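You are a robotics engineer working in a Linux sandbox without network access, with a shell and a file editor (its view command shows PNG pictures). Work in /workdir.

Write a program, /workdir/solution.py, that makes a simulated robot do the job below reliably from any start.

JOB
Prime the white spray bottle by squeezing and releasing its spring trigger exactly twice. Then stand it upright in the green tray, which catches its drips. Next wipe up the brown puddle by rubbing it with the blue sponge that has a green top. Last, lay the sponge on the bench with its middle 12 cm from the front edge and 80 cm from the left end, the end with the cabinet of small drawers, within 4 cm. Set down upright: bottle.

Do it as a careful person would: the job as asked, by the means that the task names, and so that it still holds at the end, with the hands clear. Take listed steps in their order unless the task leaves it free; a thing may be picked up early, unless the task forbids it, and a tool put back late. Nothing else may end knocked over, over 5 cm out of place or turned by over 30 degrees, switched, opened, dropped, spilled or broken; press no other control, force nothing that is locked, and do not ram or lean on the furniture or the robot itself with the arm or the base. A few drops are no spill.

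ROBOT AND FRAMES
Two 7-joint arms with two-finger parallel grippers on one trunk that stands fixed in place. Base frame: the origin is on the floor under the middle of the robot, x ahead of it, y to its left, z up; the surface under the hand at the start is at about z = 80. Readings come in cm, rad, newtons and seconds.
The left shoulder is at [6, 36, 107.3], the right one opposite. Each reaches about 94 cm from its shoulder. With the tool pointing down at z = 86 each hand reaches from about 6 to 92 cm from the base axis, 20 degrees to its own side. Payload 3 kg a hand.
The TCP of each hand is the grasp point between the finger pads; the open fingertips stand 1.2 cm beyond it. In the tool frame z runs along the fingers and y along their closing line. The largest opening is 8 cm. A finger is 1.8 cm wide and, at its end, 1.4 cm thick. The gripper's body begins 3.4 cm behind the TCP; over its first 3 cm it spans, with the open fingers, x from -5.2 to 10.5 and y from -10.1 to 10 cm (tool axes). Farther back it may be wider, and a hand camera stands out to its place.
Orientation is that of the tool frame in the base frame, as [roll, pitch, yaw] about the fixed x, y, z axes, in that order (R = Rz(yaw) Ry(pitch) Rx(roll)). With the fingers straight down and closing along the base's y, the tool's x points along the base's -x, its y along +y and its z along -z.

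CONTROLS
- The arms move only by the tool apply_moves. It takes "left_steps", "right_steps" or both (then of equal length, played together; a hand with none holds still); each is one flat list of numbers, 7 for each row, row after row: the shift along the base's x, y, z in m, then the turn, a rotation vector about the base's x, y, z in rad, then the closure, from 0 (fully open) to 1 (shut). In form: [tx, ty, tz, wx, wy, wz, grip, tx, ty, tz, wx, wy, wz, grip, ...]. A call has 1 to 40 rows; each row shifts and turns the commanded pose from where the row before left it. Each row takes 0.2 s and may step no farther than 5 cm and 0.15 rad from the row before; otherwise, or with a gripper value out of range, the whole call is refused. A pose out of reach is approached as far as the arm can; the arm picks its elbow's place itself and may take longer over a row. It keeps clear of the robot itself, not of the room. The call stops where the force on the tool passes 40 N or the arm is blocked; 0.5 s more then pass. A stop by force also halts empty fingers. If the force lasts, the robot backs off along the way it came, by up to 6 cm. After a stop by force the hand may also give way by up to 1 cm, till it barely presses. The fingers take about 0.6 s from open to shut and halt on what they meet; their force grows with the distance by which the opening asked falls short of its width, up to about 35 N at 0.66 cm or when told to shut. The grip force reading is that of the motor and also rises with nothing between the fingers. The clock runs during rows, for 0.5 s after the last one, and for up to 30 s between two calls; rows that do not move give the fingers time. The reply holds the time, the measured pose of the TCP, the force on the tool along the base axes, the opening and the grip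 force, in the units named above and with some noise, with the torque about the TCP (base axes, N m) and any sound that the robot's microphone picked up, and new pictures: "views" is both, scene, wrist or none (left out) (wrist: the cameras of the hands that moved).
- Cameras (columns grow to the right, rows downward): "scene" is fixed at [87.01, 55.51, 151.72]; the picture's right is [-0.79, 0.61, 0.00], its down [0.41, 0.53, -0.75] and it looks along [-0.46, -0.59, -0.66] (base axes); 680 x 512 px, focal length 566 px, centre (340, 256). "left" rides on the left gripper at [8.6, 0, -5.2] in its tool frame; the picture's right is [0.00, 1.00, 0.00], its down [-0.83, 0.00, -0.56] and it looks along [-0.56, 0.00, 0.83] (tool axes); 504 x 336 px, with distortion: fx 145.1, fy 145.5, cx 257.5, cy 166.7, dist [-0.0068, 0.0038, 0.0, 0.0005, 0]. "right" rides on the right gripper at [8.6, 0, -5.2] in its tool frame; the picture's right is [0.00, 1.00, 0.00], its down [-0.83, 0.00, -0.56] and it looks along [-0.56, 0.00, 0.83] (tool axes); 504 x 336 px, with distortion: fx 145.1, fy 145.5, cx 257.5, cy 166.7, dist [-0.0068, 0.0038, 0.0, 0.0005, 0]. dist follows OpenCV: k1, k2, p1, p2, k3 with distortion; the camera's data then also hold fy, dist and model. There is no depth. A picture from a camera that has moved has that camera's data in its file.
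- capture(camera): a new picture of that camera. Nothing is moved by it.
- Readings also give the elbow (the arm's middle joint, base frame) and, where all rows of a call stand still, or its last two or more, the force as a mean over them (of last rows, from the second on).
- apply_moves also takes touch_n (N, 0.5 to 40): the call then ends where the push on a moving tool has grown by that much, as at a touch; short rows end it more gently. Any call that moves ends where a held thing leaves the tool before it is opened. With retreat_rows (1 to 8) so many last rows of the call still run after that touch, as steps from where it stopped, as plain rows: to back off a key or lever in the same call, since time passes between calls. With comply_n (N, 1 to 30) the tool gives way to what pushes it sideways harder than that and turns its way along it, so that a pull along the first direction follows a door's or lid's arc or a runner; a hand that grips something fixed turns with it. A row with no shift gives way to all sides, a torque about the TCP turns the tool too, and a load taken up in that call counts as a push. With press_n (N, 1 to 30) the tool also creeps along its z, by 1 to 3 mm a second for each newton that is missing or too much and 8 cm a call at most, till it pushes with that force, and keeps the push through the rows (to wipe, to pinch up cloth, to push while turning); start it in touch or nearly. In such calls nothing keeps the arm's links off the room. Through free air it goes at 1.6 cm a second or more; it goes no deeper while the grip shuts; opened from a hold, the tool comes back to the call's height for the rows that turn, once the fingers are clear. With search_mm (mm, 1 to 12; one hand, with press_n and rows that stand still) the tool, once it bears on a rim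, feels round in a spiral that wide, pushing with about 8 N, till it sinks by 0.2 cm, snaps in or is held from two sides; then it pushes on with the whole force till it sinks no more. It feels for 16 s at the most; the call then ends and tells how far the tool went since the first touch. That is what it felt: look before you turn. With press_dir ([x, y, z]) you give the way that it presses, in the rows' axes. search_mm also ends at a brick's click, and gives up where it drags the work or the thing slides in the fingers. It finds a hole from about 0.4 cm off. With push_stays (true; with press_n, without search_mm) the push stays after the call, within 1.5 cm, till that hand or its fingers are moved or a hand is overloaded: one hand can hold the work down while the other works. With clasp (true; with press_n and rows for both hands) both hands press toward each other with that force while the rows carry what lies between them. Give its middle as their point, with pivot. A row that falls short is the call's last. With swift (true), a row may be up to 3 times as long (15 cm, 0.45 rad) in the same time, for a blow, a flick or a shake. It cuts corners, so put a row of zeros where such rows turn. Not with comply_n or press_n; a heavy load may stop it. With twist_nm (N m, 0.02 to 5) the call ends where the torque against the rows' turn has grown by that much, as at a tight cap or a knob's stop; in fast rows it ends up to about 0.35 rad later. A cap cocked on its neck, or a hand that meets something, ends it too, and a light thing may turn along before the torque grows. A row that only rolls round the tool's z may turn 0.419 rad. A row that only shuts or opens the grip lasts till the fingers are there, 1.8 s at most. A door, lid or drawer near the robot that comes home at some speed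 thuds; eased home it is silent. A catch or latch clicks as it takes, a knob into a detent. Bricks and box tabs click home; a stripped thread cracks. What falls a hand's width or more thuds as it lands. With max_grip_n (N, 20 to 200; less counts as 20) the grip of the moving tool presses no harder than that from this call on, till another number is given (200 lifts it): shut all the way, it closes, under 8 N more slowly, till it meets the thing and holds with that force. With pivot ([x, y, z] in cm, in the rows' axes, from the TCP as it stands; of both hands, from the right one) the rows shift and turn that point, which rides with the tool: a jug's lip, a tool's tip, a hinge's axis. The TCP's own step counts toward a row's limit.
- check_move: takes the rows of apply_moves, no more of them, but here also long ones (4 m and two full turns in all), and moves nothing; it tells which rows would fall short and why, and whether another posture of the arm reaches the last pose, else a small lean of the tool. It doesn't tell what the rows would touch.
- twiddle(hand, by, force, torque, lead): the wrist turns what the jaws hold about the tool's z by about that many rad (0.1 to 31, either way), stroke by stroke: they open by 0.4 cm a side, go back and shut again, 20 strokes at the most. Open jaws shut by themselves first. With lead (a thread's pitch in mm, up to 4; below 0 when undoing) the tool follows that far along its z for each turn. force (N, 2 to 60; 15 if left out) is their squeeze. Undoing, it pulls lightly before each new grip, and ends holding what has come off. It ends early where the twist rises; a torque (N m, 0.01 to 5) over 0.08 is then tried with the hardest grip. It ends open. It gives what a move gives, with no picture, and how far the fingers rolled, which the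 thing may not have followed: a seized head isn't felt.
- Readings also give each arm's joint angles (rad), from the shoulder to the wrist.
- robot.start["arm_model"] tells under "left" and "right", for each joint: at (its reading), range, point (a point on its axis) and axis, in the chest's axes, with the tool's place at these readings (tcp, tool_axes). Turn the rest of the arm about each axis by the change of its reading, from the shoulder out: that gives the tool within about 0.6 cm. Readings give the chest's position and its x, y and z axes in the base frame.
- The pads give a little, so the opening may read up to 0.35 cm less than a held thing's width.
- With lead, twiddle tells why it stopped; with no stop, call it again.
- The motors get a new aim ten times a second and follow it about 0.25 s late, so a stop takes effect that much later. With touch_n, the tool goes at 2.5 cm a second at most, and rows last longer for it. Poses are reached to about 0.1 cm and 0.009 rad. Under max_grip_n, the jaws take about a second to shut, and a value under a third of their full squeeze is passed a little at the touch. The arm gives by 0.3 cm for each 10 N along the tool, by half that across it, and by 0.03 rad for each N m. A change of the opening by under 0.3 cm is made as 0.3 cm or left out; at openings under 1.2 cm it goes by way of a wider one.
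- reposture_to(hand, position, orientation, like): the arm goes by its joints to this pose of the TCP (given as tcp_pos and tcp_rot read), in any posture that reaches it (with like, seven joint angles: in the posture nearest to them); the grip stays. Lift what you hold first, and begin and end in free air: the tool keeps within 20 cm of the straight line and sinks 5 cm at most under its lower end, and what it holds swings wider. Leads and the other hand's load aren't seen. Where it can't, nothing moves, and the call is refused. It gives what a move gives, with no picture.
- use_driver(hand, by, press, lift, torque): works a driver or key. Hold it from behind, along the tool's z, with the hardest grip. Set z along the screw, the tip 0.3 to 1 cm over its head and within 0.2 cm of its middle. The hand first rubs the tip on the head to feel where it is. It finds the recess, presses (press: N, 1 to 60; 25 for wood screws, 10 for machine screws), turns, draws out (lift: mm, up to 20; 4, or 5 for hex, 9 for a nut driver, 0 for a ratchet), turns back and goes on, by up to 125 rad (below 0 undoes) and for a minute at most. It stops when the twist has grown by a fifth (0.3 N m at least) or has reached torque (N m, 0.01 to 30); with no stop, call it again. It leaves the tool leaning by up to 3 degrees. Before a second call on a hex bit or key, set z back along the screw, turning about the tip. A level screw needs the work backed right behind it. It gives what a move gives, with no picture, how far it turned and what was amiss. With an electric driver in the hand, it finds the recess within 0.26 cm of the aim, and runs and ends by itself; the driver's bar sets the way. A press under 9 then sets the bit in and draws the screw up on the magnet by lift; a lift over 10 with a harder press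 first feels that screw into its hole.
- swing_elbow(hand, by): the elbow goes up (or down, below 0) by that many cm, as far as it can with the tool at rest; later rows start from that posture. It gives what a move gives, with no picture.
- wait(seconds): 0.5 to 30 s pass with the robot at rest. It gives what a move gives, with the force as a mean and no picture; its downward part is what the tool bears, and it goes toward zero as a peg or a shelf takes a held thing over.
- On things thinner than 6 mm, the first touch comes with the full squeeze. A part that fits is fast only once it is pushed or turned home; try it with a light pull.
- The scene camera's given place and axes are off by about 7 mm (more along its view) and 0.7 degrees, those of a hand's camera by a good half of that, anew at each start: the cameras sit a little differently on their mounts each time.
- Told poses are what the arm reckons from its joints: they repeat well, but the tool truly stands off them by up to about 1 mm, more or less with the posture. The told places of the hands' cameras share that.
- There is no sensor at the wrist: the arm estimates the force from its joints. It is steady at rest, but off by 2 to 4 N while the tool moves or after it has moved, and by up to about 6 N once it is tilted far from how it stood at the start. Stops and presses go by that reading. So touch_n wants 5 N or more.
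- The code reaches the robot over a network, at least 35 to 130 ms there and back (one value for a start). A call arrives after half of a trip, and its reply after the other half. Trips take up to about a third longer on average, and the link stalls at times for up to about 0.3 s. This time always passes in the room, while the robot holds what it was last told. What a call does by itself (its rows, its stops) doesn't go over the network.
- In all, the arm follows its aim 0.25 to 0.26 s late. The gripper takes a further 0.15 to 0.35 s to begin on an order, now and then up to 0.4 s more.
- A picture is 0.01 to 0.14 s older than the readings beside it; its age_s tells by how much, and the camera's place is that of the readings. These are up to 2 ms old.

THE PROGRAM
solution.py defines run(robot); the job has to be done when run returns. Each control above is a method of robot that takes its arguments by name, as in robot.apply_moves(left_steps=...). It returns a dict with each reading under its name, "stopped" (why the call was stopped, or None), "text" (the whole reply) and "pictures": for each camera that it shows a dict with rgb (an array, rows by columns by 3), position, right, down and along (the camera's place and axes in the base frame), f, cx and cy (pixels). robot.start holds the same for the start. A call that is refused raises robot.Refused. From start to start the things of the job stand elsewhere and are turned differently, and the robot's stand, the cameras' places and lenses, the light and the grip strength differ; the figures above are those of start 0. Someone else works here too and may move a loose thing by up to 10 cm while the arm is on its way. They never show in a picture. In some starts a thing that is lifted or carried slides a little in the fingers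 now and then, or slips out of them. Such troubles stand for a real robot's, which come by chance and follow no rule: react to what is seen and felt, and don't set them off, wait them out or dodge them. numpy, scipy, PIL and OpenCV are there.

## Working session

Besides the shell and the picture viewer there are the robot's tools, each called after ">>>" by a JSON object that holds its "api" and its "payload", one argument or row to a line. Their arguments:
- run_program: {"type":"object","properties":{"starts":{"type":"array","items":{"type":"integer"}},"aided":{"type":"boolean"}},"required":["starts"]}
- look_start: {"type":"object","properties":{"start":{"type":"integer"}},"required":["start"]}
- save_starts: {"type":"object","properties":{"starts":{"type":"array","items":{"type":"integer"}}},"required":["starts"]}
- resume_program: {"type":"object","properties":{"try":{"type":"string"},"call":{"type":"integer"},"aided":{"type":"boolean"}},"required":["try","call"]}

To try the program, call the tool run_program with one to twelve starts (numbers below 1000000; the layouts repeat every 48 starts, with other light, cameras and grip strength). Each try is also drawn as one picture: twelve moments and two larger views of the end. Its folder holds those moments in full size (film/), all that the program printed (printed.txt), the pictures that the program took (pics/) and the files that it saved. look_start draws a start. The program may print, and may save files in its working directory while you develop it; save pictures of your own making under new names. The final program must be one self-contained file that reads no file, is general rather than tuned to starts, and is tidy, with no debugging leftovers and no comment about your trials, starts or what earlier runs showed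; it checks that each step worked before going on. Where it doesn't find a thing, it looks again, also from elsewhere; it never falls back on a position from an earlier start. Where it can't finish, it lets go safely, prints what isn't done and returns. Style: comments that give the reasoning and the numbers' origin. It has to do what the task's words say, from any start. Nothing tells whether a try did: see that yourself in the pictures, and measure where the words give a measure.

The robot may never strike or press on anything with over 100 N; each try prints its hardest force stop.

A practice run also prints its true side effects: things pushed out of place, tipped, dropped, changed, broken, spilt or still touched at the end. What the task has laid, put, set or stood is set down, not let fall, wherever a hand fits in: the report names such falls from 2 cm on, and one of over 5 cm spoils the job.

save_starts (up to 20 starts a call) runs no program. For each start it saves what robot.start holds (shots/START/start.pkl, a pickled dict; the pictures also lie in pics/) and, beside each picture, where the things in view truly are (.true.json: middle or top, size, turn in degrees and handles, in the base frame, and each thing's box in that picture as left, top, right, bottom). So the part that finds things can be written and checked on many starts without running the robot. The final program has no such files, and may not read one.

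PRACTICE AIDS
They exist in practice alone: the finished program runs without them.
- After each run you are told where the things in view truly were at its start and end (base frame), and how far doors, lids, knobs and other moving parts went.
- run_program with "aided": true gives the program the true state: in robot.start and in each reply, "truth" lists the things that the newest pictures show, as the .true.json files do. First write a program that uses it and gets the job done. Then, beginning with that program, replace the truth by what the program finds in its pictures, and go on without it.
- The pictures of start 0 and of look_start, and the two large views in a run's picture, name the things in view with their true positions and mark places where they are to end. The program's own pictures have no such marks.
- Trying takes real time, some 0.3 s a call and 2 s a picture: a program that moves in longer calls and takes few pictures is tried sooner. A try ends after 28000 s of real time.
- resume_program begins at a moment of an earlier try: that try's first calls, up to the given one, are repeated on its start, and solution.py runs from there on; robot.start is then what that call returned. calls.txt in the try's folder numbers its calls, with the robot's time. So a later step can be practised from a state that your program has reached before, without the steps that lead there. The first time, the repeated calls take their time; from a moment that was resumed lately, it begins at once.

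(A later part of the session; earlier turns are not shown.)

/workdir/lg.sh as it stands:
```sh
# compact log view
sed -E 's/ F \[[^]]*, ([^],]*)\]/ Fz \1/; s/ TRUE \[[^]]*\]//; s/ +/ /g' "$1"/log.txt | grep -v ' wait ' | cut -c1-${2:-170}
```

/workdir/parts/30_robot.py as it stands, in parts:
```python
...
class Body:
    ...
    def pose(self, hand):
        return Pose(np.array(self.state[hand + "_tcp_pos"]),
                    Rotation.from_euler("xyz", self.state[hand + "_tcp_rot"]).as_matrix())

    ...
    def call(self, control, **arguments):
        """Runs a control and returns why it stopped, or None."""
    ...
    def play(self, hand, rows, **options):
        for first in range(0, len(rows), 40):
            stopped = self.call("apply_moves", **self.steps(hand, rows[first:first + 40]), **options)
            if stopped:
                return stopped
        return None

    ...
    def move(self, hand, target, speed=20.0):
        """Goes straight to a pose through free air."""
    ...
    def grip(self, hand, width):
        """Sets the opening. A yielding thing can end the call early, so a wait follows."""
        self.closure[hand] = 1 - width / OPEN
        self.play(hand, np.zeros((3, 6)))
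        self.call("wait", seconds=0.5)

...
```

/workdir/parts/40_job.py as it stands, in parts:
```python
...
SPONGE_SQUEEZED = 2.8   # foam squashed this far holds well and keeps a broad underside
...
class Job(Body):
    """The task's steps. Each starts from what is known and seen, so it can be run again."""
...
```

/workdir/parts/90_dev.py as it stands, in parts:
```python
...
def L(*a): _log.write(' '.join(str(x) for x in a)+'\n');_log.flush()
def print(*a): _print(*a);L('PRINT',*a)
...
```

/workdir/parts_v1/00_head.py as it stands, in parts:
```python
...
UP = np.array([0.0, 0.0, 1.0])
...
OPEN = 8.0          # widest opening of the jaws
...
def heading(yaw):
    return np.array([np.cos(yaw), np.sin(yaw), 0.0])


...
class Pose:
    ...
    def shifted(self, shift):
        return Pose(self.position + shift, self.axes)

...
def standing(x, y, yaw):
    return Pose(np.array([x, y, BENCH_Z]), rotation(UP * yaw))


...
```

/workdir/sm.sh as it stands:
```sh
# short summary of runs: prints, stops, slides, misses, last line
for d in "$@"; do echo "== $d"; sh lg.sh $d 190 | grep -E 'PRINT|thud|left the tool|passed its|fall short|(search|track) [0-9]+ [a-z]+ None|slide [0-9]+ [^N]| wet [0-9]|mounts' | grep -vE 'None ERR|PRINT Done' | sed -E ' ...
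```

>>> {"api": "run_program", "payload": {
  "starts": [40,44,31,7,9,10,26,42,43,45,46,47],
  "aided": true
}}

```text
start 40: the program ran to its end; ended at 251 s after 154 calls; force stops 0; side effects: none; picture: runs/018_start40/film.png
truly, at the start (base frame, cm): bench cleaner bottle trigger middle [54.8, -13.8, 98.0], turned to -0.0 degrees (shut 0.0, open 20.0); bench cleaner bottle middle [53.9, -10.9, 91.2], turned 108.0 degrees; passed parts tray top [56.1, -42.8, 80.3], turned -123.0 degrees; sponge middle [67.0, 20.0, 81.6]; workbench front strip top [62.5, 20.0, 80.0], turned -90.0 degrees; passed parts tray middle [56.1, -42.8, 81.1], turned -123.0 degrees; power bank middle [81.1, 23.7, 80.7], turned -85.0 degrees; small nylon gear middle [83.0, 42.0, 80.4], turned -90.0 degrees; soldering iron middle [92.3, -33.0, 84.0], turned -90.0 degrees; brass standoff middle [79.7, 48.3, 80.2], turned -50.0 degrees; cable tie middle [81.6, 11.5, 80.2], turned 91.0 degrees; big speed controller middle [88.5, 27.9, 80.5], turned -63.0 degrees; number two micro servo middle [88.5, 19.8, 80.6], turned -39.0 degrees
truly, at the end (base frame, cm): bench cleaner bottle trigger middle [54.2, -45.7, 98.4], turned to -0.0 degrees (shut 0.0, open 20.0); bench cleaner bottle middle [55.9, -43.2, 91.6], turned 57.0 degrees; passed parts tray top [56.1, -42.8, 80.3], turned -123.0 degrees; sponge middle [61.8, 29.3, 81.6]; workbench front strip top [62.5, 20.0, 80.0], turned -90.0 degrees; passed parts tray middle [56.1, -42.8, 81.1], turned -123.0 degrees; power bank middle [81.1, 23.7, 80.7], turned -85.0 degrees
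truly, parts that move: bench cleaner bottle trigger turns from 0 (shut) to 20 (open) degrees: -0 at the start, -0 to 20 on the way, -0 at the end; number two servo shaft turns from -90 (shut) to 90 (open) degrees: 20 at the start, 20 to 20 on the way, 20 at the end
Done.

start 44: the program ran to its end; ended at 207 s after 129 calls; force stops 0; side effects: none; picture: runs/018_start44/film.png
truly, at the start (base frame, cm): bench cleaner bottle trigger middle [84.8, -2.4, 98.0], turned to -0.0 degrees (shut 0.0, open 20.0); bench cleaner bottle middle [84.1, -5.4, 91.2], turned -103.0 degrees; passed parts tray top [69.3, -27.5, 80.3], turned 36.0 degrees; sponge middle [77.5, 23.2, 81.6]; workbench front strip top [72.5, 25.0, 80.0], turned -90.0 degrees; passed parts tray middle [69.3, -27.5, 81.1], turned 36.0 degrees
truly, at the end (base frame, cm): bench cleaner bottle trigger middle [71.9, -25.6, 98.4], turned to -0.0 degrees (shut 0.0, open 20.0); bench cleaner bottle middle [69.4, -27.4, 91.6], turned -144.0 degrees; passed parts tray top [69.3, -27.5, 80.3], turned 36.0 degrees; sponge middle [72.9, 35.1, 81.6]; workbench front strip top [72.5, 25.0, 80.0], turned -90.0 degrees
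truly, parts that move: bench cleaner bottle trigger turns from 0 (shut) to 20 (open) degrees: -0 at the start, -0 to 20 on the way, -0 at the end; number two servo shaft turns from -90 (shut) to 90 (open) degrees: 20 at the start, 20 to 20 on the way, 20 at the end
Done.

start 31: the program ran to its end; ended at 190 s after 125 calls; force stops 0; side effects: none; picture: runs/018_start31/film.png
truly, at the start (base frame, cm): bench cleaner bottle trigger middle [63.5, -24.7, 98.0], turned to -0.0 degrees (shut 0.0, open 20.0); bench cleaner bottle middle [62.1, -27.4, 91.2], turned -117.0 degrees; passed parts tray top [59.8, -52.2, 80.3], turned 174.0 degrees; sponge middle [67.0, 15.0, 81.6]; workbench front strip top [62.5, 15.0, 80.0], turned -90.0 degrees; passed parts tray middle [59.8, -52.2, 81.1], turned 174.0 degrees; soldering iron middle [92.3, -38.0, 84.0], turned -90.0 degrees; power bank middle [81.1, 18.7, 80.7], turned -84.0 degrees; cable tie middle [81.6, 6.5, 80.2], turned 91.0 degrees; iron cord middle [89.1, -48.2, 80.8]
truly, at the end (base frame, cm): bench cleaner bottle trigger middle [62.9, -52.5, 98.4], turned to -0.0 degrees (shut 0.0, open 20.0); bench cleaner bottle middle [59.9, -52.2, 91.6], turned 174.0 degrees; passed parts tray top [59.8, -52.2, 80.3], turned 173.0 degrees; sponge middle [62.2, 25.3, 81.6]; workbench front strip top [62.5, 15.0, 80.0], turned -90.0 degrees; passed parts tray middle [59.8, -52.2, 81.1], turned 173.0 degrees; power bank middle [81.1, 18.7, 80.7], turned -84.0 degrees
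truly, parts that move: bench cleaner bottle trigger turns from 0 (shut) to 20 (open) degrees: -0 at the start, -0 to 20 on the way, -0 at the end; number two servo shaft turns from -90 (shut) to 90 (open) degrees: 20 at the start, 20 to 20 on the way, 20 at the end
Done.

start 7: the program ran to its end; ended at 234 s after 151 calls; force stops 0; side effects: none; picture: runs/018_start7/film.png
truly, at the start (base frame, cm): bench cleaner bottle trigger middle [52.5, -26.4, 98.0], turned to -0.0 degrees (shut 0.0, open 20.0); bench cleaner bottle middle [52.7, -29.5, 91.2], turned -86.0 degrees; passed parts tray top [65.6, -16.9, 80.3], turned -97.0 degrees; sponge middle [67.0, 15.0, 81.6]; workbench front strip top [62.5, 15.0, 80.0], turned -90.0 degrees; power bank middle [81.1, 18.7, 80.7], turned -85.0 degrees; passed parts tray middle [65.6, -16.9, 81.1], turned -97.0 degrees; cable tie middle [81.6, 6.5, 80.2], turned 91.0 degrees; small nylon gear middle [83.0, 37.0, 80.4], turned -90.0 degrees; big speed controller middle [88.5, 22.9, 80.5], turned -63.0 degrees; number two micro servo middle [88.5, 14.8, 80.6], turned -39.0 degrees; brass standoff middle [79.7, 43.3, 80.2], turned -50.0 degrees; servo lead middle [86.7, 8.7, 80.3]; soldering iron middle [92.3, -38.0, 84.0], turned -90.0 degrees; signal lead middle [92.7, 21.7, 80.3]
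truly, at the end (base frame, cm): bench cleaner bottle trigger middle [65.4, -20.5, 98.4], turned to -0.0 degrees (shut 0.0, open 20.0); bench cleaner bottle middle [65.8, -17.5, 91.6], turned 83.0 degrees; passed parts tray top [65.6, -16.9, 80.3], turned -97.0 degrees; sponge middle [62.0, 25.1, 81.6]; workbench front strip top [62.5, 15.0, 80.0], turned -90.0 degrees; power bank middle [81.1, 18.7, 80.7], turned -85.0 degrees
truly, parts that move: bench cleaner bottle trigger turns from 0 (shut) to 20 (open) degrees: -0 at the start, -0 to 20 on the way, -0 at the end; number two servo shaft turns from -90 (shut) to 90 (open) degrees: 20 at the start, 20 to 20 on the way, 20 at the end
Done.

start 9: the program ran to its end; ended at 196 s after 128 calls; force stops 0; side effects: none; picture: runs/018_start9/film.png
truly, at the start (base frame, cm): bench cleaner bottle trigger middle [71.7, -11.3, 98.0], turned to -0.0 degrees (shut 0.0, open 20.0); bench cleaner bottle middle [70.2, -14.0, 91.2], turned -119.0 degrees; passed parts tray top [66.8, -44.9, 80.3], turned -137.0 degrees; sponge middle [77.0, 20.0, 81.6]; workbench front strip top [72.5, 20.0, 80.0], turned -90.0 degrees; passed parts tray middle [66.8, -44.9, 81.1], turned -137.0 degrees; power bank middle [91.1, 23.7, 80.7], turned -84.0 degrees; cable tie middle [91.6, 11.5, 80.2], turned 91.0 degrees
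truly, at the end (base frame, cm): bench cleaner bottle trigger middle [69.2, -42.7, 98.4], turned to -0.0 degrees (shut 0.0, open 20.0); bench cleaner bottle middle [67.0, -44.8, 91.6], turned -137.0 degrees; passed parts tray top [66.8, -44.9, 80.3], turned -137.0 degrees; sponge middle [71.8, 30.1, 81.6]; workbench front strip top [72.5, 20.0, 80.0], turned -90.0 degrees
truly, parts that move: bench cleaner bottle trigger turns from 0 (shut) to 20 (open) degrees: -0 at the start, -0 to 20 on the way, -0 at the end; number two servo shaft turns from -90 (shut) to 90 (open) degrees: 20 at the start, 20 to 20 on the way, 20 at the end
Done.

start 10: the program ran to its end; ended at 190 s after 126 calls; force stops 0; side effects: none; picture: runs/018_start10/film.png
truly, at the start (base frame, cm): bench cleaner bottle trigger middle [70.3, -1.7, 98.0], turned to -0.0 degrees (shut 0.0, open 20.0); bench cleaner bottle middle [71.2, 1.3, 91.2], turned 73.0 degrees; passed parts tray top [61.8, -15.1, 80.3], turned -158.0 degrees; sponge middle [72.0, 25.0, 81.6]; workbench front strip top [67.5, 25.0, 80.0], turned -90.0 degrees; passed parts tray middle [61.8, -15.1, 81.1], turned -158.0 degrees
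truly, at the end (base frame, cm): bench cleaner bottle trigger middle [58.7, -16.4, 98.4], turned to -0.0 degrees (shut 0.0, open 20.0); bench cleaner bottle middle [61.5, -15.2, 91.6], turned 22.0 degrees; passed parts tray top [61.8, -15.1, 80.3], turned -158.0 degrees; sponge middle [67.0, 34.5, 81.6]; workbench front strip top [67.5, 25.0, 80.0], turned -90.0 degrees
truly, parts that move: bench cleaner bottle trigger turns from 0 (shut) to 20 (open) degrees: -0 at the start, -0 to 20 on the way, -0 at the end; number two servo shaft turns from -90 (shut) to 90 (open) degrees: 20 at the start, 20 to 20 on the way, 20 at the end
Done.

start 26: the program ran to its end; ended at 199 s after 127 calls; force stops 0; side effects: none; picture: runs/018_start26/film.png
truly, at the start (base frame, cm): bench cleaner bottle trigger middle [54.2, -17.1, 98.0], turned to -0.0 degrees (shut 0.0, open 20.0); bench cleaner bottle middle [53.8, -20.2, 91.2], turned -98.0 degrees; passed parts tray top [67.6, -29.6, 80.3], turned 112.0 degrees; sponge middle [67.3, 13.8, 81.6]; workbench front strip top [62.5, 15.0, 80.0], turned -90.0 degrees; passed parts tray middle [67.6, -29.6, 81.1], turned 112.0 degrees; power bank middle [81.1, 18.7, 80.7], turned -85.0 degrees; small nylon gear middle [83.0, 37.0, 80.4], turned -90.0 degrees; wire offcut middle [80.0, -26.1, 80.1], turned -80.0 degrees; brass standoff middle [79.7, 43.3, 80.2], turned -50.0 degrees; cable tie middle [81.6, 6.5, 80.2], turned 91.0 degrees; big speed controller middle [88.5, 22.9, 80.5], turned -63.0 degrees; number two micro servo middle [88.5, 14.8, 80.6], turned -39.0 degrees; servo lead middle [86.7, 8.7, 80.3]; splitter board middle [81.5, -7.5, 80.4], turned -102.0 degrees; signal lead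 middle [92.7, 21.7, 80.3]
truly, at the end (base frame, cm): bench cleaner bottle trigger middle [66.5, -26.7, 98.4], turned to -0.0 degrees (shut 0.0, open 20.0); bench cleaner bottle middle [67.7, -29.6, 91.6], turned -68.0 degrees; passed parts tray top [67.6, -29.6, 80.3], turned 112.0 degrees; sponge middle [61.8, 24.9, 81.6]; workbench front strip top [62.5, 15.0, 80.0], turned -90.0 degrees; power bank middle [81.1, 18.7, 80.7], turned -85.0 degrees
truly, parts that move: bench cleaner bottle trigger turns from 0 (shut) to 20 (open) degrees: -0 at the start, -0 to 20 on the way, -0 at the end; number two servo shaft turns from -90 (shut) to 90 (open) degrees: 20 at the start, 20 to 20 on the way, 20 at the end
Done.

start 42: the program ran to its end; ended at 194 s after 129 calls; force stops 0; side effects: none; picture: runs/018_start42/film.png
truly, at the start (base frame, cm): bench cleaner bottle trigger middle [55.3, -10.3, 98.0], turned to -0.0 degrees (shut 0.0, open 20.0); bench cleaner bottle middle [58.4, -10.5, 91.2], turned -5.0 degrees; passed parts tray top [59.6, -52.4, 80.3], turned 159.0 degrees; sponge middle [67.6, 20.9, 81.6]; workbench front strip top [62.5, 20.0, 80.0], turned -90.0 degrees; power bank middle [81.1, 23.7, 80.7], turned -85.0 degrees; cable tie middle [81.6, 11.5, 80.2], turned 91.0 degrees; servo lead middle [86.7, 13.7, 80.3]; number two micro servo middle [88.5, 19.8, 80.6], turned -39.0 degrees; big speed controller middle [88.5, 27.9, 80.5], turned -63.0 degrees; passed parts tray middle [59.6, -52.4, 81.1], turned 159.0 degrees; small nylon gear middle [83.0, 42.0, 80.4], turned -90.0 degrees; soldering iron middle [92.3, -33.0, 84.0], turned -90.0 degrees; splitter board middle [81.5, -2.5, 80.4], turned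 -102.0 degrees
truly, at the end (base frame, cm): bench cleaner bottle trigger middle [56.5, -51.1, 98.4], turned to -0.0 degrees (shut 0.0, open 20.0); bench cleaner bottle middle [59.3, -52.1, 91.6], turned -20.0 degrees; passed parts tray top [59.6, -52.4, 80.3], turned 159.0 degrees; sponge middle [62.1, 29.5, 81.6]; workbench front strip top [62.5, 20.0, 80.0], turned -90.0 degrees; passed parts tray middle [59.6, -52.4, 81.1], turned 159.0 degrees; power bank middle [81.1, 23.7, 80.7], turned -85.0 degrees
truly, parts that move: bench cleaner bottle trigger turns from 0 (shut) to 20 (open) degrees: -0 at the start, -0 to 20 on the way, -0 at the end; number two servo shaft turns from -90 (shut) to 90 (open) degrees: 20 at the start, 20 to 20 on the way, 20 at the end
Done.

start 43: the program ran to its end; ended at 187 s after 128 calls; force stops 0; side effects: none; picture: runs/018_start43/film.png
truly, at the start (base frame, cm): bench cleaner bottle trigger middle [64.2, -9.9, 98.0], turned to -0.0 degrees (shut 0.0, open 20.0); bench cleaner bottle middle [67.2, -9.1, 91.2], turned 15.0 degrees; passed parts tray top [71.7, -46.3, 80.3], turned -24.0 degrees; sponge middle [77.0, 20.0, 81.6]; workbench front strip top [72.5, 20.0, 80.0], turned -90.0 degrees
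truly, at the end (base frame, cm): bench cleaner bottle trigger middle [68.3, -44.9, 98.4], turned to -0.0 degrees (shut 0.0, open 20.0); bench cleaner bottle middle [71.1, -46.2, 91.6], turned -24.0 degrees; passed parts tray top [71.7, -46.3, 80.3], turned -24.0 degrees; sponge middle [72.1, 30.1, 81.6]; workbench front strip top [72.5, 20.0, 80.0], turned -90.0 degrees
truly, parts that move: bench cleaner bottle trigger turns from 0 (shut) to 20 (open) degrees: -0 at the start, -0 to 20 on the way, -0 at the end; number two servo shaft turns from -90 (shut) to 90 (open) degrees: 20 at the start, 20 to 20 on the way, 20 at the end
Done.

start 45: the program ran to its end; ended at 196 s after 130 calls; force stops 0; side effects: none; picture: runs/018_start45/film.png
truly, at the start (base frame, cm): bench cleaner bottle trigger middle [64.1, -6.4, 98.0], turned to -0.0 degrees (shut 0.0, open 20.0); bench cleaner bottle middle [66.3, -4.2, 91.2], turned 45.0 degrees; passed parts tray top [69.5, -47.2, 80.3], turned 128.0 degrees; sponge middle [77.0, 25.0, 81.6]; workbench front strip top [72.5, 25.0, 80.0], turned -90.0 degrees; passed parts tray middle [69.5, -47.2, 81.1], turned 128.0 degrees
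truly, at the end (base frame, cm): bench cleaner bottle trigger middle [71.7, -49.8, 98.4], turned to -0.0 degrees (shut 0.0, open 20.0); bench cleaner bottle middle [69.8, -47.3, 91.6], turned 128.0 degrees; passed parts tray top [69.5, -47.2, 80.3], turned 128.0 degrees; sponge middle [72.2, 35.3, 81.6]; workbench front strip top [72.5, 25.0, 80.0], turned -90.0 degrees
truly, parts that move: bench cleaner bottle trigger turns from 0 (shut) to 20 (open) degrees: -0 at the start, -0 to 20 on the way, -0 at the end; number two servo shaft turns from -90 (shut) to 90 (open) degrees: 20 at the start, 20 to 20 on the way, 20 at the end
Done.

start 46: the program ran to its end; ended at 181 s after 127 calls; force stops 0; side effects: none; picture: runs/018_start46/film.png
truly, at the start (base frame, cm): bench cleaner bottle trigger middle [60.4, -9.1, 98.0], turned to -0.0 degrees (shut 0.0, open 20.0); bench cleaner bottle middle [61.2, -6.1, 91.2], turned 75.0 degrees; passed parts tray top [73.6, -19.6, 80.3], turned 14.0 degrees; sponge middle [72.0, 27.0, 81.6]; workbench front strip top [67.5, 25.0, 80.0], turned -90.0 degrees; power bank middle [86.1, 28.7, 80.7], turned -85.0 degrees; passed parts tray middle [73.6, -19.6, 81.1], turned 14.0 degrees
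truly, at the end (base frame, cm): bench cleaner bottle trigger middle [70.1, -20.4, 98.4], turned to -0.0 degrees (shut 0.0, open 20.0); bench cleaner bottle middle [73.1, -19.6, 91.6], turned 14.0 degrees; passed parts tray top [73.6, -19.6, 80.3], turned 14.0 degrees; sponge middle [67.0, 34.7, 81.6]; workbench front strip top [67.5, 25.0, 80.0], turned -90.0 degrees
truly, parts that move: bench cleaner bottle trigger turns from 0 (shut) to 20 (open) degrees: -0 at the start, -0 to 20 on the way, -0 at the end; number two servo shaft turns from -90 (shut) to 90 (open) degrees: 20 at the start, 20 to 20 on the way, 20 at the end
Done.

start 47: the program ran to its end; ended at 208 s after 126 calls; force stops 0; side effects: none; picture: runs/018_start47/film.png
truly, at the start (base frame, cm): bench cleaner bottle trigger middle [77.2, -7.1, 98.0], turned to -0.0 degrees (shut 0.0, open 20.0); bench cleaner bottle middle [74.1, -6.7, 91.2], turned 171.0 degrees; passed parts tray top [67.2, -48.4, 80.3], turned -5.0 degrees; sponge middle [72.0, 20.0, 81.6]; workbench front strip top [67.5, 20.0, 80.0], turned -90.0 degrees; passed parts tray middle [67.2, -48.4, 81.1], turned -5.0 degrees; splitter board middle [86.5, -2.5, 80.4], turned -102.0 degrees; soldering iron middle [97.3, -33.0, 84.0], turned -90.0 degrees; power bank middle [86.1, 23.7, 80.7], turned -85.0 degrees; cable tie middle [86.6, 11.5, 80.2], turned 91.0 degrees; splitter board middle [94.0, -10.0, 80.4], turned -82.0 degrees; servo lead middle [91.7, 13.7, 80.3]; number two micro servo middle [93.5, 19.8, 80.6], turned -39.0 degrees
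truly, at the end (base frame, cm): bench cleaner bottle trigger middle [70.5, -48.6, 98.4], turned to -0.0 degrees (shut 0.0, open 20.0); bench cleaner bottle middle [67.4, -48.4, 91.6], turned 175.0 degrees; passed parts tray top [67.2, -48.4, 80.3], turned -5.0 degrees; sponge middle [67.4, 30.0, 81.6]; workbench front strip top [67.5, 20.0, 80.0], turned -90.0 degrees
truly, parts that move: bench cleaner bottle trigger turns from 0 (shut) to 20 (open) degrees: -0 at the start, -0 to 20 on the way, -0 at the end; number two servo shaft turns from -90 (shut) to 90 (open) degrees: 20 at the start, 20 to 20 on the way, 20 at the end
Done.
```

```bash
cd /workdir; sh sm.sh runs/018_* | grep -v '^corner\| wet ' | cut -c1-150; du -sh runs; df -h . | tail -1
```

```text
== runs/018_start10
== runs/018_start26
== runs/018_start31
== runs/018_start40
== runs/018_start42
== runs/018_start43
101 129.9 use_sponge/pick_sponge/grip apply l [77.11, 20.17, 82.17] Fz 1.5 w 2.58 g 18.9 stopped in row 2 (left hand): the held thing left the tool; t
== runs/018_start44
101 148.3 use_sponge/pick_sponge/grip apply l [77.47, 23.25, 82.23] Fz -1.5 w 2.97 g 11.3 stopped in row 3 (left hand): the held thing left the tool; 
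== runs/018_start45
== runs/018_start46
== runs/018_start47
== runs/018_start7
== runs/018_start9
2.0G	runs
/dev/vda        252G  3.6G   78G   5% /
```

>>> {"api": "run_program", "payload": {
  "starts": [55,58,64,67,70,74,76,84,88,92,87,61],
  "aided": true
}}

```text
start 55: the program ran to its end; ended at 233 s after 158 calls; force stops 0; side effects: none; picture: runs/019_start55/film.png
truly, at the start (base frame, cm): bench cleaner bottle trigger middle [52.5, -26.4, 98.0], turned to -0.0 degrees (shut 0.0, open 20.0); bench cleaner bottle middle [52.7, -29.5, 91.2], turned -86.0 degrees; passed parts tray top [65.6, -16.9, 80.3], turned -97.0 degrees; sponge middle [67.0, 15.0, 81.6]; workbench front strip top [62.5, 15.0, 80.0], turned -90.0 degrees; passed parts tray middle [65.6, -16.9, 81.1], turned -97.0 degrees; power bank middle [81.1, 18.7, 80.7], turned -84.0 degrees; cable tie middle [81.6, 6.5, 80.2], turned 91.0 degrees; small nylon gear middle [83.0, 37.0, 80.4], turned -90.0 degrees; big speed controller middle [88.5, 22.9, 80.5], turned -63.0 degrees; servo lead middle [86.7, 8.7, 80.3]; soldering iron middle [92.3, -38.0, 84.0], turned -90.0 degrees; number two micro servo middle [88.5, 14.8, 80.6], turned -39.0 degrees
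truly, at the end (base frame, cm): bench cleaner bottle trigger middle [65.4, -20.2, 98.4], turned to -0.0 degrees (shut 0.0, open 20.0); bench cleaner bottle middle [65.7, -17.1, 91.6], turned 83.0 degrees; passed parts tray top [65.6, -16.9, 80.3], turned -97.0 degrees; sponge middle [61.8, 25.4, 81.6]; workbench front strip top [62.5, 15.0, 80.0], turned -90.0 degrees; power bank middle [81.1, 18.7, 80.7], turned -84.0 degrees
truly, parts that move: bench cleaner bottle trigger turns from 0 (shut) to 20 (open) degrees: -0 at the start, -0 to 20 on the way, -0 at the end; number two servo shaft turns from -90 (shut) to 90 (open) degrees: 20 at the start, 20 to 20 on the way, 20 at the end
Done.

start 58: the program ran to its end; ended at 191 s after 123 calls; force stops 0; side effects: none; picture: runs/019_start58/film.png
truly, at the start (base frame, cm): bench cleaner bottle trigger middle [70.3, -1.7, 98.0], turned to -0.0 degrees (shut 0.0, open 20.0); bench cleaner bottle middle [71.2, 1.3, 91.2], turned 73.0 degrees; passed parts tray top [61.8, -15.1, 80.3], turned -158.0 degrees; sponge middle [72.0, 25.0, 81.6]; workbench front strip top [67.5, 25.0, 80.0], turned -90.0 degrees
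truly, at the end (base frame, cm): bench cleaner bottle trigger middle [58.5, -16.4, 98.4], turned to -0.0 degrees (shut 0.0, open 20.0); bench cleaner bottle middle [61.4, -15.3, 91.6], turned 22.0 degrees; passed parts tray top [61.8, -15.1, 80.3], turned -158.0 degrees; sponge middle [66.9, 34.6, 81.6]; workbench front strip top [67.5, 25.0, 80.0], turned -90.0 degrees
truly, parts that move: bench cleaner bottle trigger turns from 0 (shut) to 20 (open) degrees: -0 at the start, -0 to 20 on the way, -0 at the end; number two servo shaft turns from -90 (shut) to 90 (open) degrees: 20 at the start, 20 to 20 on the way, 20 at the end
Done.

start 64: the program ran to its end; ended at 201 s after 127 calls; force stops 0; side effects: none; picture: runs/019_start64/film.png
truly, at the start (base frame, cm): bench cleaner bottle trigger middle [82.8, -5.9, 98.0], turned to -0.0 degrees (shut 0.0, open 20.0); bench cleaner bottle middle [79.7, -6.1, 91.2], turned -177.0 degrees; passed parts tray top [72.1, -22.0, 80.3], turned 130.0 degrees; sponge middle [72.0, 25.0, 81.6]; workbench front strip top [67.5, 25.0, 80.0], turned -90.0 degrees; passed parts tray middle [72.1, -22.0, 81.1], turned 130.0 degrees; wire offcut middle [85.0, -16.1, 80.1], turned -80.0 degrees; wire offcut middle [88.5, -18.1, 80.1], turned -30.0 degrees
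truly, at the end (base frame, cm): bench cleaner bottle trigger middle [74.3, -24.3, 98.4], turned to -0.0 degrees (shut 0.0, open 20.0); bench cleaner bottle middle [72.4, -21.9, 91.6], turned 129.0 degrees; passed parts tray top [72.1, -22.0, 80.3], turned 130.0 degrees; sponge middle [67.0, 35.0, 81.6]; workbench front strip top [67.5, 25.0, 80.0], turned -90.0 degrees
truly, parts that move: bench cleaner bottle trigger turns from 0 (shut) to 20 (open) degrees: -0 at the start, -0 to 20 on the way, -0 at the end; number two servo shaft turns from -90 (shut) to 90 (open) degrees: 20 at the start, 20 to 20 on the way, 20 at the end
Done.

start 67: the program ran to its end; ended at 193 s after 129 calls; force stops 0; side effects: none; picture: runs/019_start67/film.png
truly, at the start (base frame, cm): bench cleaner bottle trigger middle [58.7, -16.2, 98.0], turned to -0.0 degrees (shut 0.0, open 20.0); bench cleaner bottle middle [61.8, -16.7, 91.2], turned -9.0 degrees; passed parts tray top [64.7, -32.6, 80.3], turned 110.0 degrees; sponge middle [71.5, 19.2, 81.6]; workbench front strip top [67.5, 20.0, 80.0], turned -90.0 degrees; passed parts tray middle [64.7, -32.6, 81.1], turned 110.0 degrees; power bank middle [86.1, 23.7, 80.7], turned -85.0 degrees; cable tie middle [86.6, 11.5, 80.2], turned 91.0 degrees
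truly, at the end (base frame, cm): bench cleaner bottle trigger middle [63.3, -29.4, 98.4], turned to -0.0 degrees (shut 0.0, open 20.0); bench cleaner bottle middle [64.4, -32.3, 91.6], turned -70.0 degrees; passed parts tray top [64.7, -32.6, 80.3], turned 110.0 degrees; sponge middle [67.0, 29.4, 81.6]; workbench front strip top [67.5, 20.0, 80.0], turned -90.0 degrees
truly, parts that move: bench cleaner bottle trigger turns from 0 (shut) to 20 (open) degrees: -0 at the start, -0 to 20 on the way, -0 at the end
Done.

start 70: the program ran to its end; ended at 191 s after 121 calls; force stops 0; side effects: none; picture: runs/019_start70/film.png
truly, at the start (base frame, cm): bench cleaner bottle trigger middle [80.1, -23.4, 98.0], turned to -0.0 degrees (shut 0.0, open 20.0); bench cleaner bottle middle [77.6, -21.6, 91.2], turned 145.0 degrees; passed parts tray top [72.0, -39.8, 80.3], turned -38.0 degrees; sponge middle [72.0, 20.0, 81.6]; workbench front strip top [67.5, 20.0, 80.0], turned -90.0 degrees; passed parts tray middle [72.0, -39.8, 81.1], turned -38.0 degrees; power bank middle [86.1, 23.7, 80.7], turned -85.0 degrees
truly, at the end (base frame, cm): bench cleaner bottle trigger middle [74.8, -42.0, 98.4], turned to -0.0 degrees (shut 0.0, open 20.0); bench cleaner bottle middle [72.4, -40.1, 91.6], turned 142.0 degrees; passed parts tray top [72.0, -39.8, 80.3], turned -38.0 degrees; sponge middle [67.4, 29.3, 81.6]; workbench front strip top [67.5, 20.0, 80.0], turned -90.0 degrees
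truly, parts that move: bench cleaner bottle trigger turns from 0 (shut) to 20 (open) degrees: -0 at the start, -0 to 20 on the way, -0 at the end; soldering station switch turns from 0 (shut) to 24 (open) degrees: -0 at the start, -0 to -0 on the way, -0 at the end; number two servo shaft turns from -90 (shut) to 90 (open) degrees: 20 at the start, 20 to 20 on the way, 20 at the end
Done.

start 74: the program ran to its end; ended at 195 s after 130 calls; force stops 0; side effects: none; picture: runs/019_start74/film.png
truly, at the start (base frame, cm): bench cleaner bottle trigger middle [54.2, -17.1, 98.0], turned to -0.0 degrees (shut 0.0, open 20.0); bench cleaner bottle middle [53.8, -20.2, 91.2], turned -98.0 degrees; passed parts tray top [67.6, -29.6, 80.3], turned 112.0 degrees; sponge middle [67.3, 13.8, 81.6]; workbench front strip top [62.5, 15.0, 80.0], turned -90.0 degrees; passed parts tray middle [67.6, -29.6, 81.1], turned 112.0 degrees; power bank middle [81.1, 18.7, 80.7], turned -85.0 degrees; cable tie middle [81.6, 6.5, 80.2], turned 91.0 degrees; wire offcut middle [80.0, -26.1, 80.1], turned -80.0 degrees
truly, at the end (base frame, cm): bench cleaner bottle trigger middle [66.7, -26.7, 98.4], turned to -0.0 degrees (shut 0.0, open 20.0); bench cleaner bottle middle [67.8, -29.6, 91.6], turned -69.0 degrees; passed parts tray top [67.6, -29.6, 80.3], turned 112.0 degrees; sponge middle [62.1, 25.3, 81.6]; workbench front strip top [62.5, 15.0, 80.0], turned -90.0 degrees; power bank middle [81.1, 18.7, 80.7], turned -85.0 degrees
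truly, parts that move: bench cleaner bottle trigger turns from 0 (shut) to 20 (open) degrees: -0 at the start, -0 to 20 on the way, -0 at the end; number two servo shaft turns from -90 (shut) to 90 (open) degrees: 20 at the start, 20 to 20 on the way, 20 at the end
Done.

start 76: the program ran to its end; ended at 189 s after 127 calls; force stops 0; side effects: none; picture: runs/019_start76/film.png
truly, at the start (base frame, cm): bench cleaner bottle trigger middle [85.3, -24.2, 98.0], turned to -0.0 degrees (shut 0.0, open 20.0); bench cleaner bottle middle [84.2, -27.1, 91.2], turned -111.0 degrees; passed parts tray top [69.0, -30.4, 80.3], turned -164.0 degrees; sponge middle [78.3, 14.1, 81.6]; workbench front strip top [72.5, 15.0, 80.0], turned -90.0 degrees
truly, at the end (base frame, cm): bench cleaner bottle trigger middle [71.9, -29.6, 98.4], turned to -0.0 degrees (shut 0.0, open 20.0); bench cleaner bottle middle [69.0, -30.5, 91.6], turned -164.0 degrees; passed parts tray top [69.0, -30.4, 80.3], turned -164.0 degrees; sponge middle [71.9, 25.4, 81.6]; workbench front strip top [72.5, 15.0, 80.0], turned -90.0 degrees
truly, parts that move: bench cleaner bottle trigger turns from 0 (shut) to 20 (open) degrees: -0 at the start, -0 to 20 on the way, -0 at the end; soldering station switch turns from 0 (shut) to 24 (open) degrees: -0 at the start, -0 to -0 on the way, -0 at the end
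Done.

start 84: the program ran to its end; ended at 207 s after 136 calls; force stops 0; side effects: none; picture: runs/019_start84/film.png
truly, at the start (base frame, cm): bench cleaner bottle trigger middle [76.5, -4.0, 98.0], turned to -0.0 degrees (shut 0.0, open 20.0); bench cleaner bottle middle [74.5, -6.3, 91.2], turned -132.0 degrees; passed parts tray top [76.3, -22.9, 80.3], turned -129.0 degrees; sponge middle [75.9, 19.2, 81.6]; workbench front strip top [72.5, 20.0, 80.0], turned -90.0 degrees; passed parts tray middle [76.3, -22.9, 81.1], turned -129.0 degrees; wire offcut middle [90.0, -21.1, 80.1], turned -80.0 degrees; power bank middle [91.1, 23.7, 80.7], turned -85.0 degrees; splitter board middle [91.5, -2.5, 80.4], turned -102.0 degrees
truly, at the end (base frame, cm): bench cleaner bottle trigger middle [74.1, -25.4, 98.4], turned to -0.0 degrees (shut 0.0, open 20.0); bench cleaner bottle middle [76.0, -23.0, 91.6], turned 52.0 degrees; passed parts tray top [76.3, -22.9, 80.3], turned -129.0 degrees; sponge middle [72.0, 29.7, 81.6]; workbench front strip top [72.5, 20.0, 80.0], turned -90.0 degrees
truly, parts that move: bench cleaner bottle trigger turns from 0 (shut) to 20 (open) degrees: -0 at the start, -0 to 20 on the way, -0 at the end
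prime: the bottle has been moved
Done.

start 88: the program ran to its end; ended at 237 s after 157 calls; force stops 0; side effects: none; picture: runs/019_start88/film.png
truly, at the start (base frame, cm): bench cleaner bottle trigger middle [54.8, -13.8, 98.0], turned to -0.0 degrees (shut 0.0, open 20.0); bench cleaner bottle middle [53.9, -10.9, 91.2], turned 108.0 degrees; passed parts tray top [56.1, -42.8, 80.3], turned -123.0 degrees; sponge middle [67.0, 20.0, 81.6]; workbench front strip top [62.5, 20.0, 80.0], turned -90.0 degrees; passed parts tray middle [56.1, -42.8, 81.1], turned -123.0 degrees; power bank middle [81.1, 23.7, 80.7], turned -84.0 degrees; cable tie middle [81.6, 11.5, 80.2], turned 91.0 degrees; wire offcut middle [83.5, -23.1, 80.1], turned -30.0 degrees
truly, at the end (base frame, cm): bench cleaner bottle trigger middle [54.2, -45.8, 98.4], turned to -0.0 degrees (shut 0.0, open 20.0); bench cleaner bottle middle [55.9, -43.2, 91.6], turned 57.0 degrees; passed parts tray top [56.1, -42.8, 80.3], turned -123.0 degrees; sponge middle [62.1, 29.6, 81.6]; workbench front strip top [62.5, 20.0, 80.0], turned -90.0 degrees; passed parts tray middle [56.1, -42.8, 81.1], turned -123.0 degrees; power bank middle [81.1, 23.7, 80.7], turned -84.0 degrees
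truly, parts that move: bench cleaner bottle trigger turns from 0 (shut) to 20 (open) degrees: -0 at the start, -0 to 20 on the way, -0 at the end; number two servo shaft turns from -90 (shut) to 90 (open) degrees: 20 at the start, 20 to 20 on the way, 20 at the end
Done.

start 92: the program ran to its end; ended at 203 s after 125 calls; force stops 0; side effects: none; picture: runs/019_start92/film.png
truly, at the start (base frame, cm): bench cleaner bottle trigger middle [84.8, -2.4, 98.0], turned to -0.0 degrees (shut 0.0, open 20.0); bench cleaner bottle middle [84.1, -5.4, 91.2], turned -103.0 degrees; passed parts tray top [69.3, -27.5, 80.3], turned 36.0 degrees; sponge middle [77.5, 23.2, 81.6]; workbench front strip top [72.5, 25.0, 80.0], turned -90.0 degrees; passed parts tray middle [69.3, -27.5, 81.1], turned 36.0 degrees
truly, at the end (base frame, cm): bench cleaner bottle trigger middle [71.6, -25.8, 98.4], turned to -0.0 degrees (shut 0.0, open 20.0); bench cleaner bottle middle [69.1, -27.6, 91.6], turned -145.0 degrees; passed parts tray top [69.3, -27.5, 80.3], turned 36.0 degrees; sponge middle [72.2, 35.2, 81.6]; workbench front strip top [72.5, 25.0, 80.0], turned -90.0 degrees
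truly, parts that move: bench cleaner bottle trigger turns from 0 (shut) to 20 (open) degrees: -0 at the start, -0 to 20 on the way, -0 at the end; number two servo shaft turns from -90 (shut) to 90 (open) degrees: 20 at the start, 20 to 20 on the way, 20 at the end
Done.

start 87: the program ran to its end; ended at 242 s after 158 calls; force stops 0; side effects: none; picture: runs/019_start87/film.png
truly, at the start (base frame, cm): bench cleaner bottle trigger middle [59.1, -3.2, 98.0], turned to -0.0 degrees (shut 0.0, open 20.0); bench cleaner bottle middle [60.9, -5.7, 91.2], turned -54.0 degrees; passed parts tray top [64.4, -50.1, 80.3], turned 103.0 degrees; sponge middle [72.7, 18.4, 81.6]; workbench front strip top [67.5, 20.0, 80.0], turned -90.0 degrees; passed parts tray middle [64.4, -50.1, 81.1], turned 103.0 degrees; soldering iron middle [97.3, -33.0, 84.0], turned -90.0 degrees
truly, at the end (base frame, cm): bench cleaner bottle trigger middle [63.4, -46.5, 98.4], turned to -0.0 degrees (shut 0.0, open 20.0); bench cleaner bottle middle [64.1, -49.5, 91.6], turned -77.0 degrees; passed parts tray top [64.4, -50.1, 80.3], turned 103.0 degrees; sponge middle [67.0, 30.0, 81.6]; workbench front strip top [67.5, 20.0, 80.0], turned -90.0 degrees
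truly, parts that move: bench cleaner bottle trigger turns from 0 (shut) to 20 (open) degrees: -0 at the start, -0 to 20 on the way, -0 at the end
Done.

start 61: the program ran to its end; ended at 201 s after 129 calls; force stops 0; side effects: none; picture: runs/019_start61/film.png
truly, at the start (base frame, cm): bench cleaner bottle trigger middle [79.6, 8.5, 98.0], turned to -0.0 degrees (shut 0.0, open 20.0); bench cleaner bottle middle [78.9, 5.5, 91.2], turned -104.0 degrees; passed parts tray top [67.3, -19.1, 80.3], turned 30.0 degrees; sponge middle [72.0, 20.0, 81.6]; workbench front strip top [67.5, 20.0, 80.0], turned -90.0 degrees; passed parts tray middle [67.3, -19.1, 81.1], turned 30.0 degrees; wire offcut middle [85.0, -21.1, 80.1], turned -80.0 degrees; splitter board middle [86.5, -2.5, 80.4], turned -102.0 degrees; small nylon gear middle [88.0, 42.0, 80.4], turned -90.0 degrees; power bank middle [86.1, 23.7, 80.7], turned -85.0 degrees; wire offcut middle [88.5, -23.1, 80.1], turned -30.0 degrees
truly, at the end (base frame, cm): bench cleaner bottle trigger middle [64.3, -21.2, 98.4], turned to -0.0 degrees (shut 0.0, open 20.0); bench cleaner bottle middle [67.0, -19.7, 91.6], turned 30.0 degrees; passed parts tray top [67.3, -19.1, 80.3], turned 30.0 degrees; sponge middle [67.1, 30.9, 81.6]; workbench front strip top [67.5, 20.0, 80.0], turned -90.0 degrees
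truly, parts that move: bench cleaner bottle trigger turns from 0 (shut) to 20 (open) degrees: -0 at the start, -0 to 20 on the way, -0 at the end; number two servo shaft turns from -90 (shut) to 90 (open) degrees: 20 at the start, 20 to 20 on the way, 20 at the end
Done.
```

```bash
cd /workdir; sh sm.sh runs/019_* | grep -v '^corner\| wet \|pick_sponge/grip' | cut -c1-150; sh lg.sh runs/019_start84 150 | head -30; grep -h ' slide ' runs/01[89]*/log.txt | python3 -c "
import sys,re,numpy as np
R=np.array([[float(x) for x in re.findall(r'-?\d+\.?\d*',l.split('true off')[1])][:3] for l in sys.stdin if 'true off' in l]);print(len(R),np.abs(R).max(0))"
```

```text
== runs/019_start55
== runs/019_start58
== runs/019_start61
== runs/019_start64
== runs/019_start67
== runs/019_start70
== runs/019_start74
== runs/019_start76
== runs/019_start84
PRINT prime: the bottle has been moved
== runs/019_start87
== runs/019_start88
== runs/019_start92
1 0.8 _run_code/get_ready/rise apply r [56.19, -14.56, 106.17] Fz 0.5 w 8.01 g 0.1 
2 2.8 get_ready/rise/move apply r [56.1, -14.46, 120.09] Fz -0.3 w 8.01 g 0.1 
3 4.7 get_ready/rise/move apply l [59.13, 28.76, 120.0] Fz -0.9 w 8.01 g 0.1 
4 6.7 get_ready/calibrate/travel repos r [41.94, -58.01, 120.03] Fz 0.3 w 8.01 g 0.2 
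6 8.7 get_ready/calibrate/travel repos l [41.93, 58.0, 119.94] Fz -0.6 w 8.01 g 0.0 
 search 8 bottle [73.9 -6.03 80. ] yaw -12 tilt 0 m 0.56 0 ERR [-0.03 0.9 0.05] -60
9 13.1 prime/enter/travel repos r [71.85, -22.08, 120.03] Fz 0.4 w 8.01 g 0.1 
10 check every row is in reach
11 15.9 prime/pump/move apply r [72.11, -22.15, 98.14] Fz 0.4 w 8.01 g 0.1 
 track 12 bottle [73.99 -7.09 80. ] yaw 51 tilt 0 m 0.74 0 ERR [ 0.06 -0.16 0.05] 3
PRINT prime: the bottle has been moved
13 17.6 _run_module_as_main/_run_code/rise apply r [72.05, -22.15, 109.68] Fz -0.8 w 8.01 g 0.0 
14 19.4 _run_code/rise/move apply r [71.92, -22.13, 120.04] Fz -0.1 w 8.01 g 0.1 
15 24.4 prime/enter/travel repos r [59.45, 0.37, 119.96] Fz 0.3 w 8.01 g 0.1 
16 check every row is in reach
17 27.1 prime/pump/move apply r [62.45, 4.23, 98.19] Fz 1.2 w 8.01 g 0.0 
 track 18 bottle [73.66 -6.95 80. ] yaw 49 tilt 0 m 0.81 0 ERR [-0.27 -0.02 0.05] 1
19 28.9 prime/pump/move apply r [68.45, -0.39, 97.03] Fz 0.2 w 8.01 g 0.0 
 track 20 bottle [73.82 -7.07 80. ] yaw 49 tilt 0 m 0.85 0 ERR [-0.12 -0.14 0.05] 1
21 30.2 prime/pump/move apply r [71.62, -3.16, 96.56] Fz 0.9 w 8.01 g 0.1 
 track 22 bottle [73.81 -7.07 80. ] yaw 47 tilt 0 m 0.83 0 ERR [-0.12 -0.14 0.05] -1
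23 31.4 prime/pump/move apply r [71.62, -3.13, 96.44] Fz 0.8 w 8.01 g 0.0 
24 34.0 prime/pump/feel apply r [74.66, -5.77, 96.03] Fz -0.3 w 8.01 g 0.0 
25 36.1 pump/stroke/grip apply r [74.64, -5.79, 96.01] Fz -0.8 w 4.97 g 27.6 click 
27 38.8 pump/stroke/grip apply r [74.65, -5.78, 96.0] Fz -0.9 w 7.98 g 0.1 
29 41.1 stroke/centre_on_trigger/move apply r [75.08, -5.25, 95.86] Fz 0.5 w 7.98 g 0.0 
 refine 30 bottle [73.99 -6.88 80. ] yaw 46 tilt 0 m 0.83 0 ERR [-0.13 -0.16 0.05] -1
31 42.5 stroke/centre_on_trigger/move apply r [74.8, -5.6, 95.99] Fz 0.6 w 7.98 g 0.1 
 refine 32 bottle [73.99 -6.88 80. ] yaw 46 tilt 0 m 0.82 0 ERR [-0.13 -0.16 0.05] -1
33 44.3 pump/stroke/grip apply r [74.84, -5.57, 95.97] Fz 0.1 w 4.97 g 28.1 click 
167 [0.42 0.4  0.16]
```

```bash
cd /workdir; cat > parts/91_inject.py <<'EOF'


# ---- fault injection (tests of the recovery paths only)
_I={'rim':0,'done':set()}
def _once(k):
    if k in _I['done']: return False
    _I['done'].add(k);return True
_i1=Job.__init__
def _i2(s,r):
    _i1(s,r)
    g=np.random.default_rng(int(abs(r.start['left_tcp_pos'][0]*1000+r.start['right_tcp_pos'][1]*77))+SALT)
    _I.update(g=g,stage=int(g.integers(0,4)),fake=str(g.choice(['bottle1','bottle2','tray','sponge'])),sp=str(g.choice(['carry','rub','carry2'])))
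    L('INJECT plan',_I['stage'],_I['fake'],_I['sp'])
Job.__init__=_i2
def _off(p):
    a=_I['g'].uniform(0,6.28);q=standing(*(p.position+9*heading(a))[:2],p.yaw+_I['g'].uniform(-.3,.3));L('INJECT stale',p.position,q.position);return q
_ns=Job.notice_slide
_lk=Job.look
def _look(s,cam):
    if any(x.name=='carry_bottle' for x in _tb.extract_stack()) and s.pose(cam).position[2]>102.4:
        if _I['rim']==_I['stage'] and _once('slide'):
            L('INJECT loosen')
            s.closure[cam]=1-2.9/OPEN;s.play(cam,np.zeros((2,6)));s.closure[cam]=1;s.play(cam,np.zeros((3,6)));s.call('wait',seconds=.5)
        _I['rim']+=1
    return _lk(s,cam)
Job.look=_look
_fb=Job.find_bottle
def _fb2(s):
    _fb(s)
    if _I['fake']==('bottle2' if s.strokes else 'bottle1') and _once('fake'): s.bottle=_off(s.bottle)
Job.find_bottle=_fb2
_f=Job.find
def _f2(s,shape,hand):
    r=_f(s,shape,hand)
    return _off(r) if shape.name==_I['fake'] and s.strokes and _once('fake') else r
Job.find=_f2
_ch=Job.check_sponge_held
def _ch2(s):
    st=[x.name for x in _tb.extract_stack()]
    kind='carry' if 'carry_sponge' in st and 'rub' in st else 'rub' if 'rub' in st else 'carry2'
    _I[kind]=_I.get(kind,0)+1
    if kind==_I['sp'] and _I[kind]==(1 if kind=='rub' else 3) and _once('sp'):
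        L('INJECT drop sponge');s.grip('left',7.5);s.move('left',s.pose('left').shifted(UP*3.5));s.grip('left',SPONGE_SQUEEZED)
    _ch(s)
Job.check_sponge_held=_ch2
SALT=0
EOF
cat > build.sh <<'EOF'
cd /workdir
cat parts/00_head.py parts/10_vision.py parts/20_kin.py parts/30_robot.py parts/40_job.py > solution.py
[ -n "$1" ] && cat parts/90_dev.py >> solution.py
[ "$1" = inject ] && cat parts/91_inject.py >> solution.py
python3 -m py_compile solution.py
EOF
sed -i "s/'PRINT|thud/'INJECT|PRINT|thud/" sm.sh; sh build.sh inject
```

```text
(no output)
```

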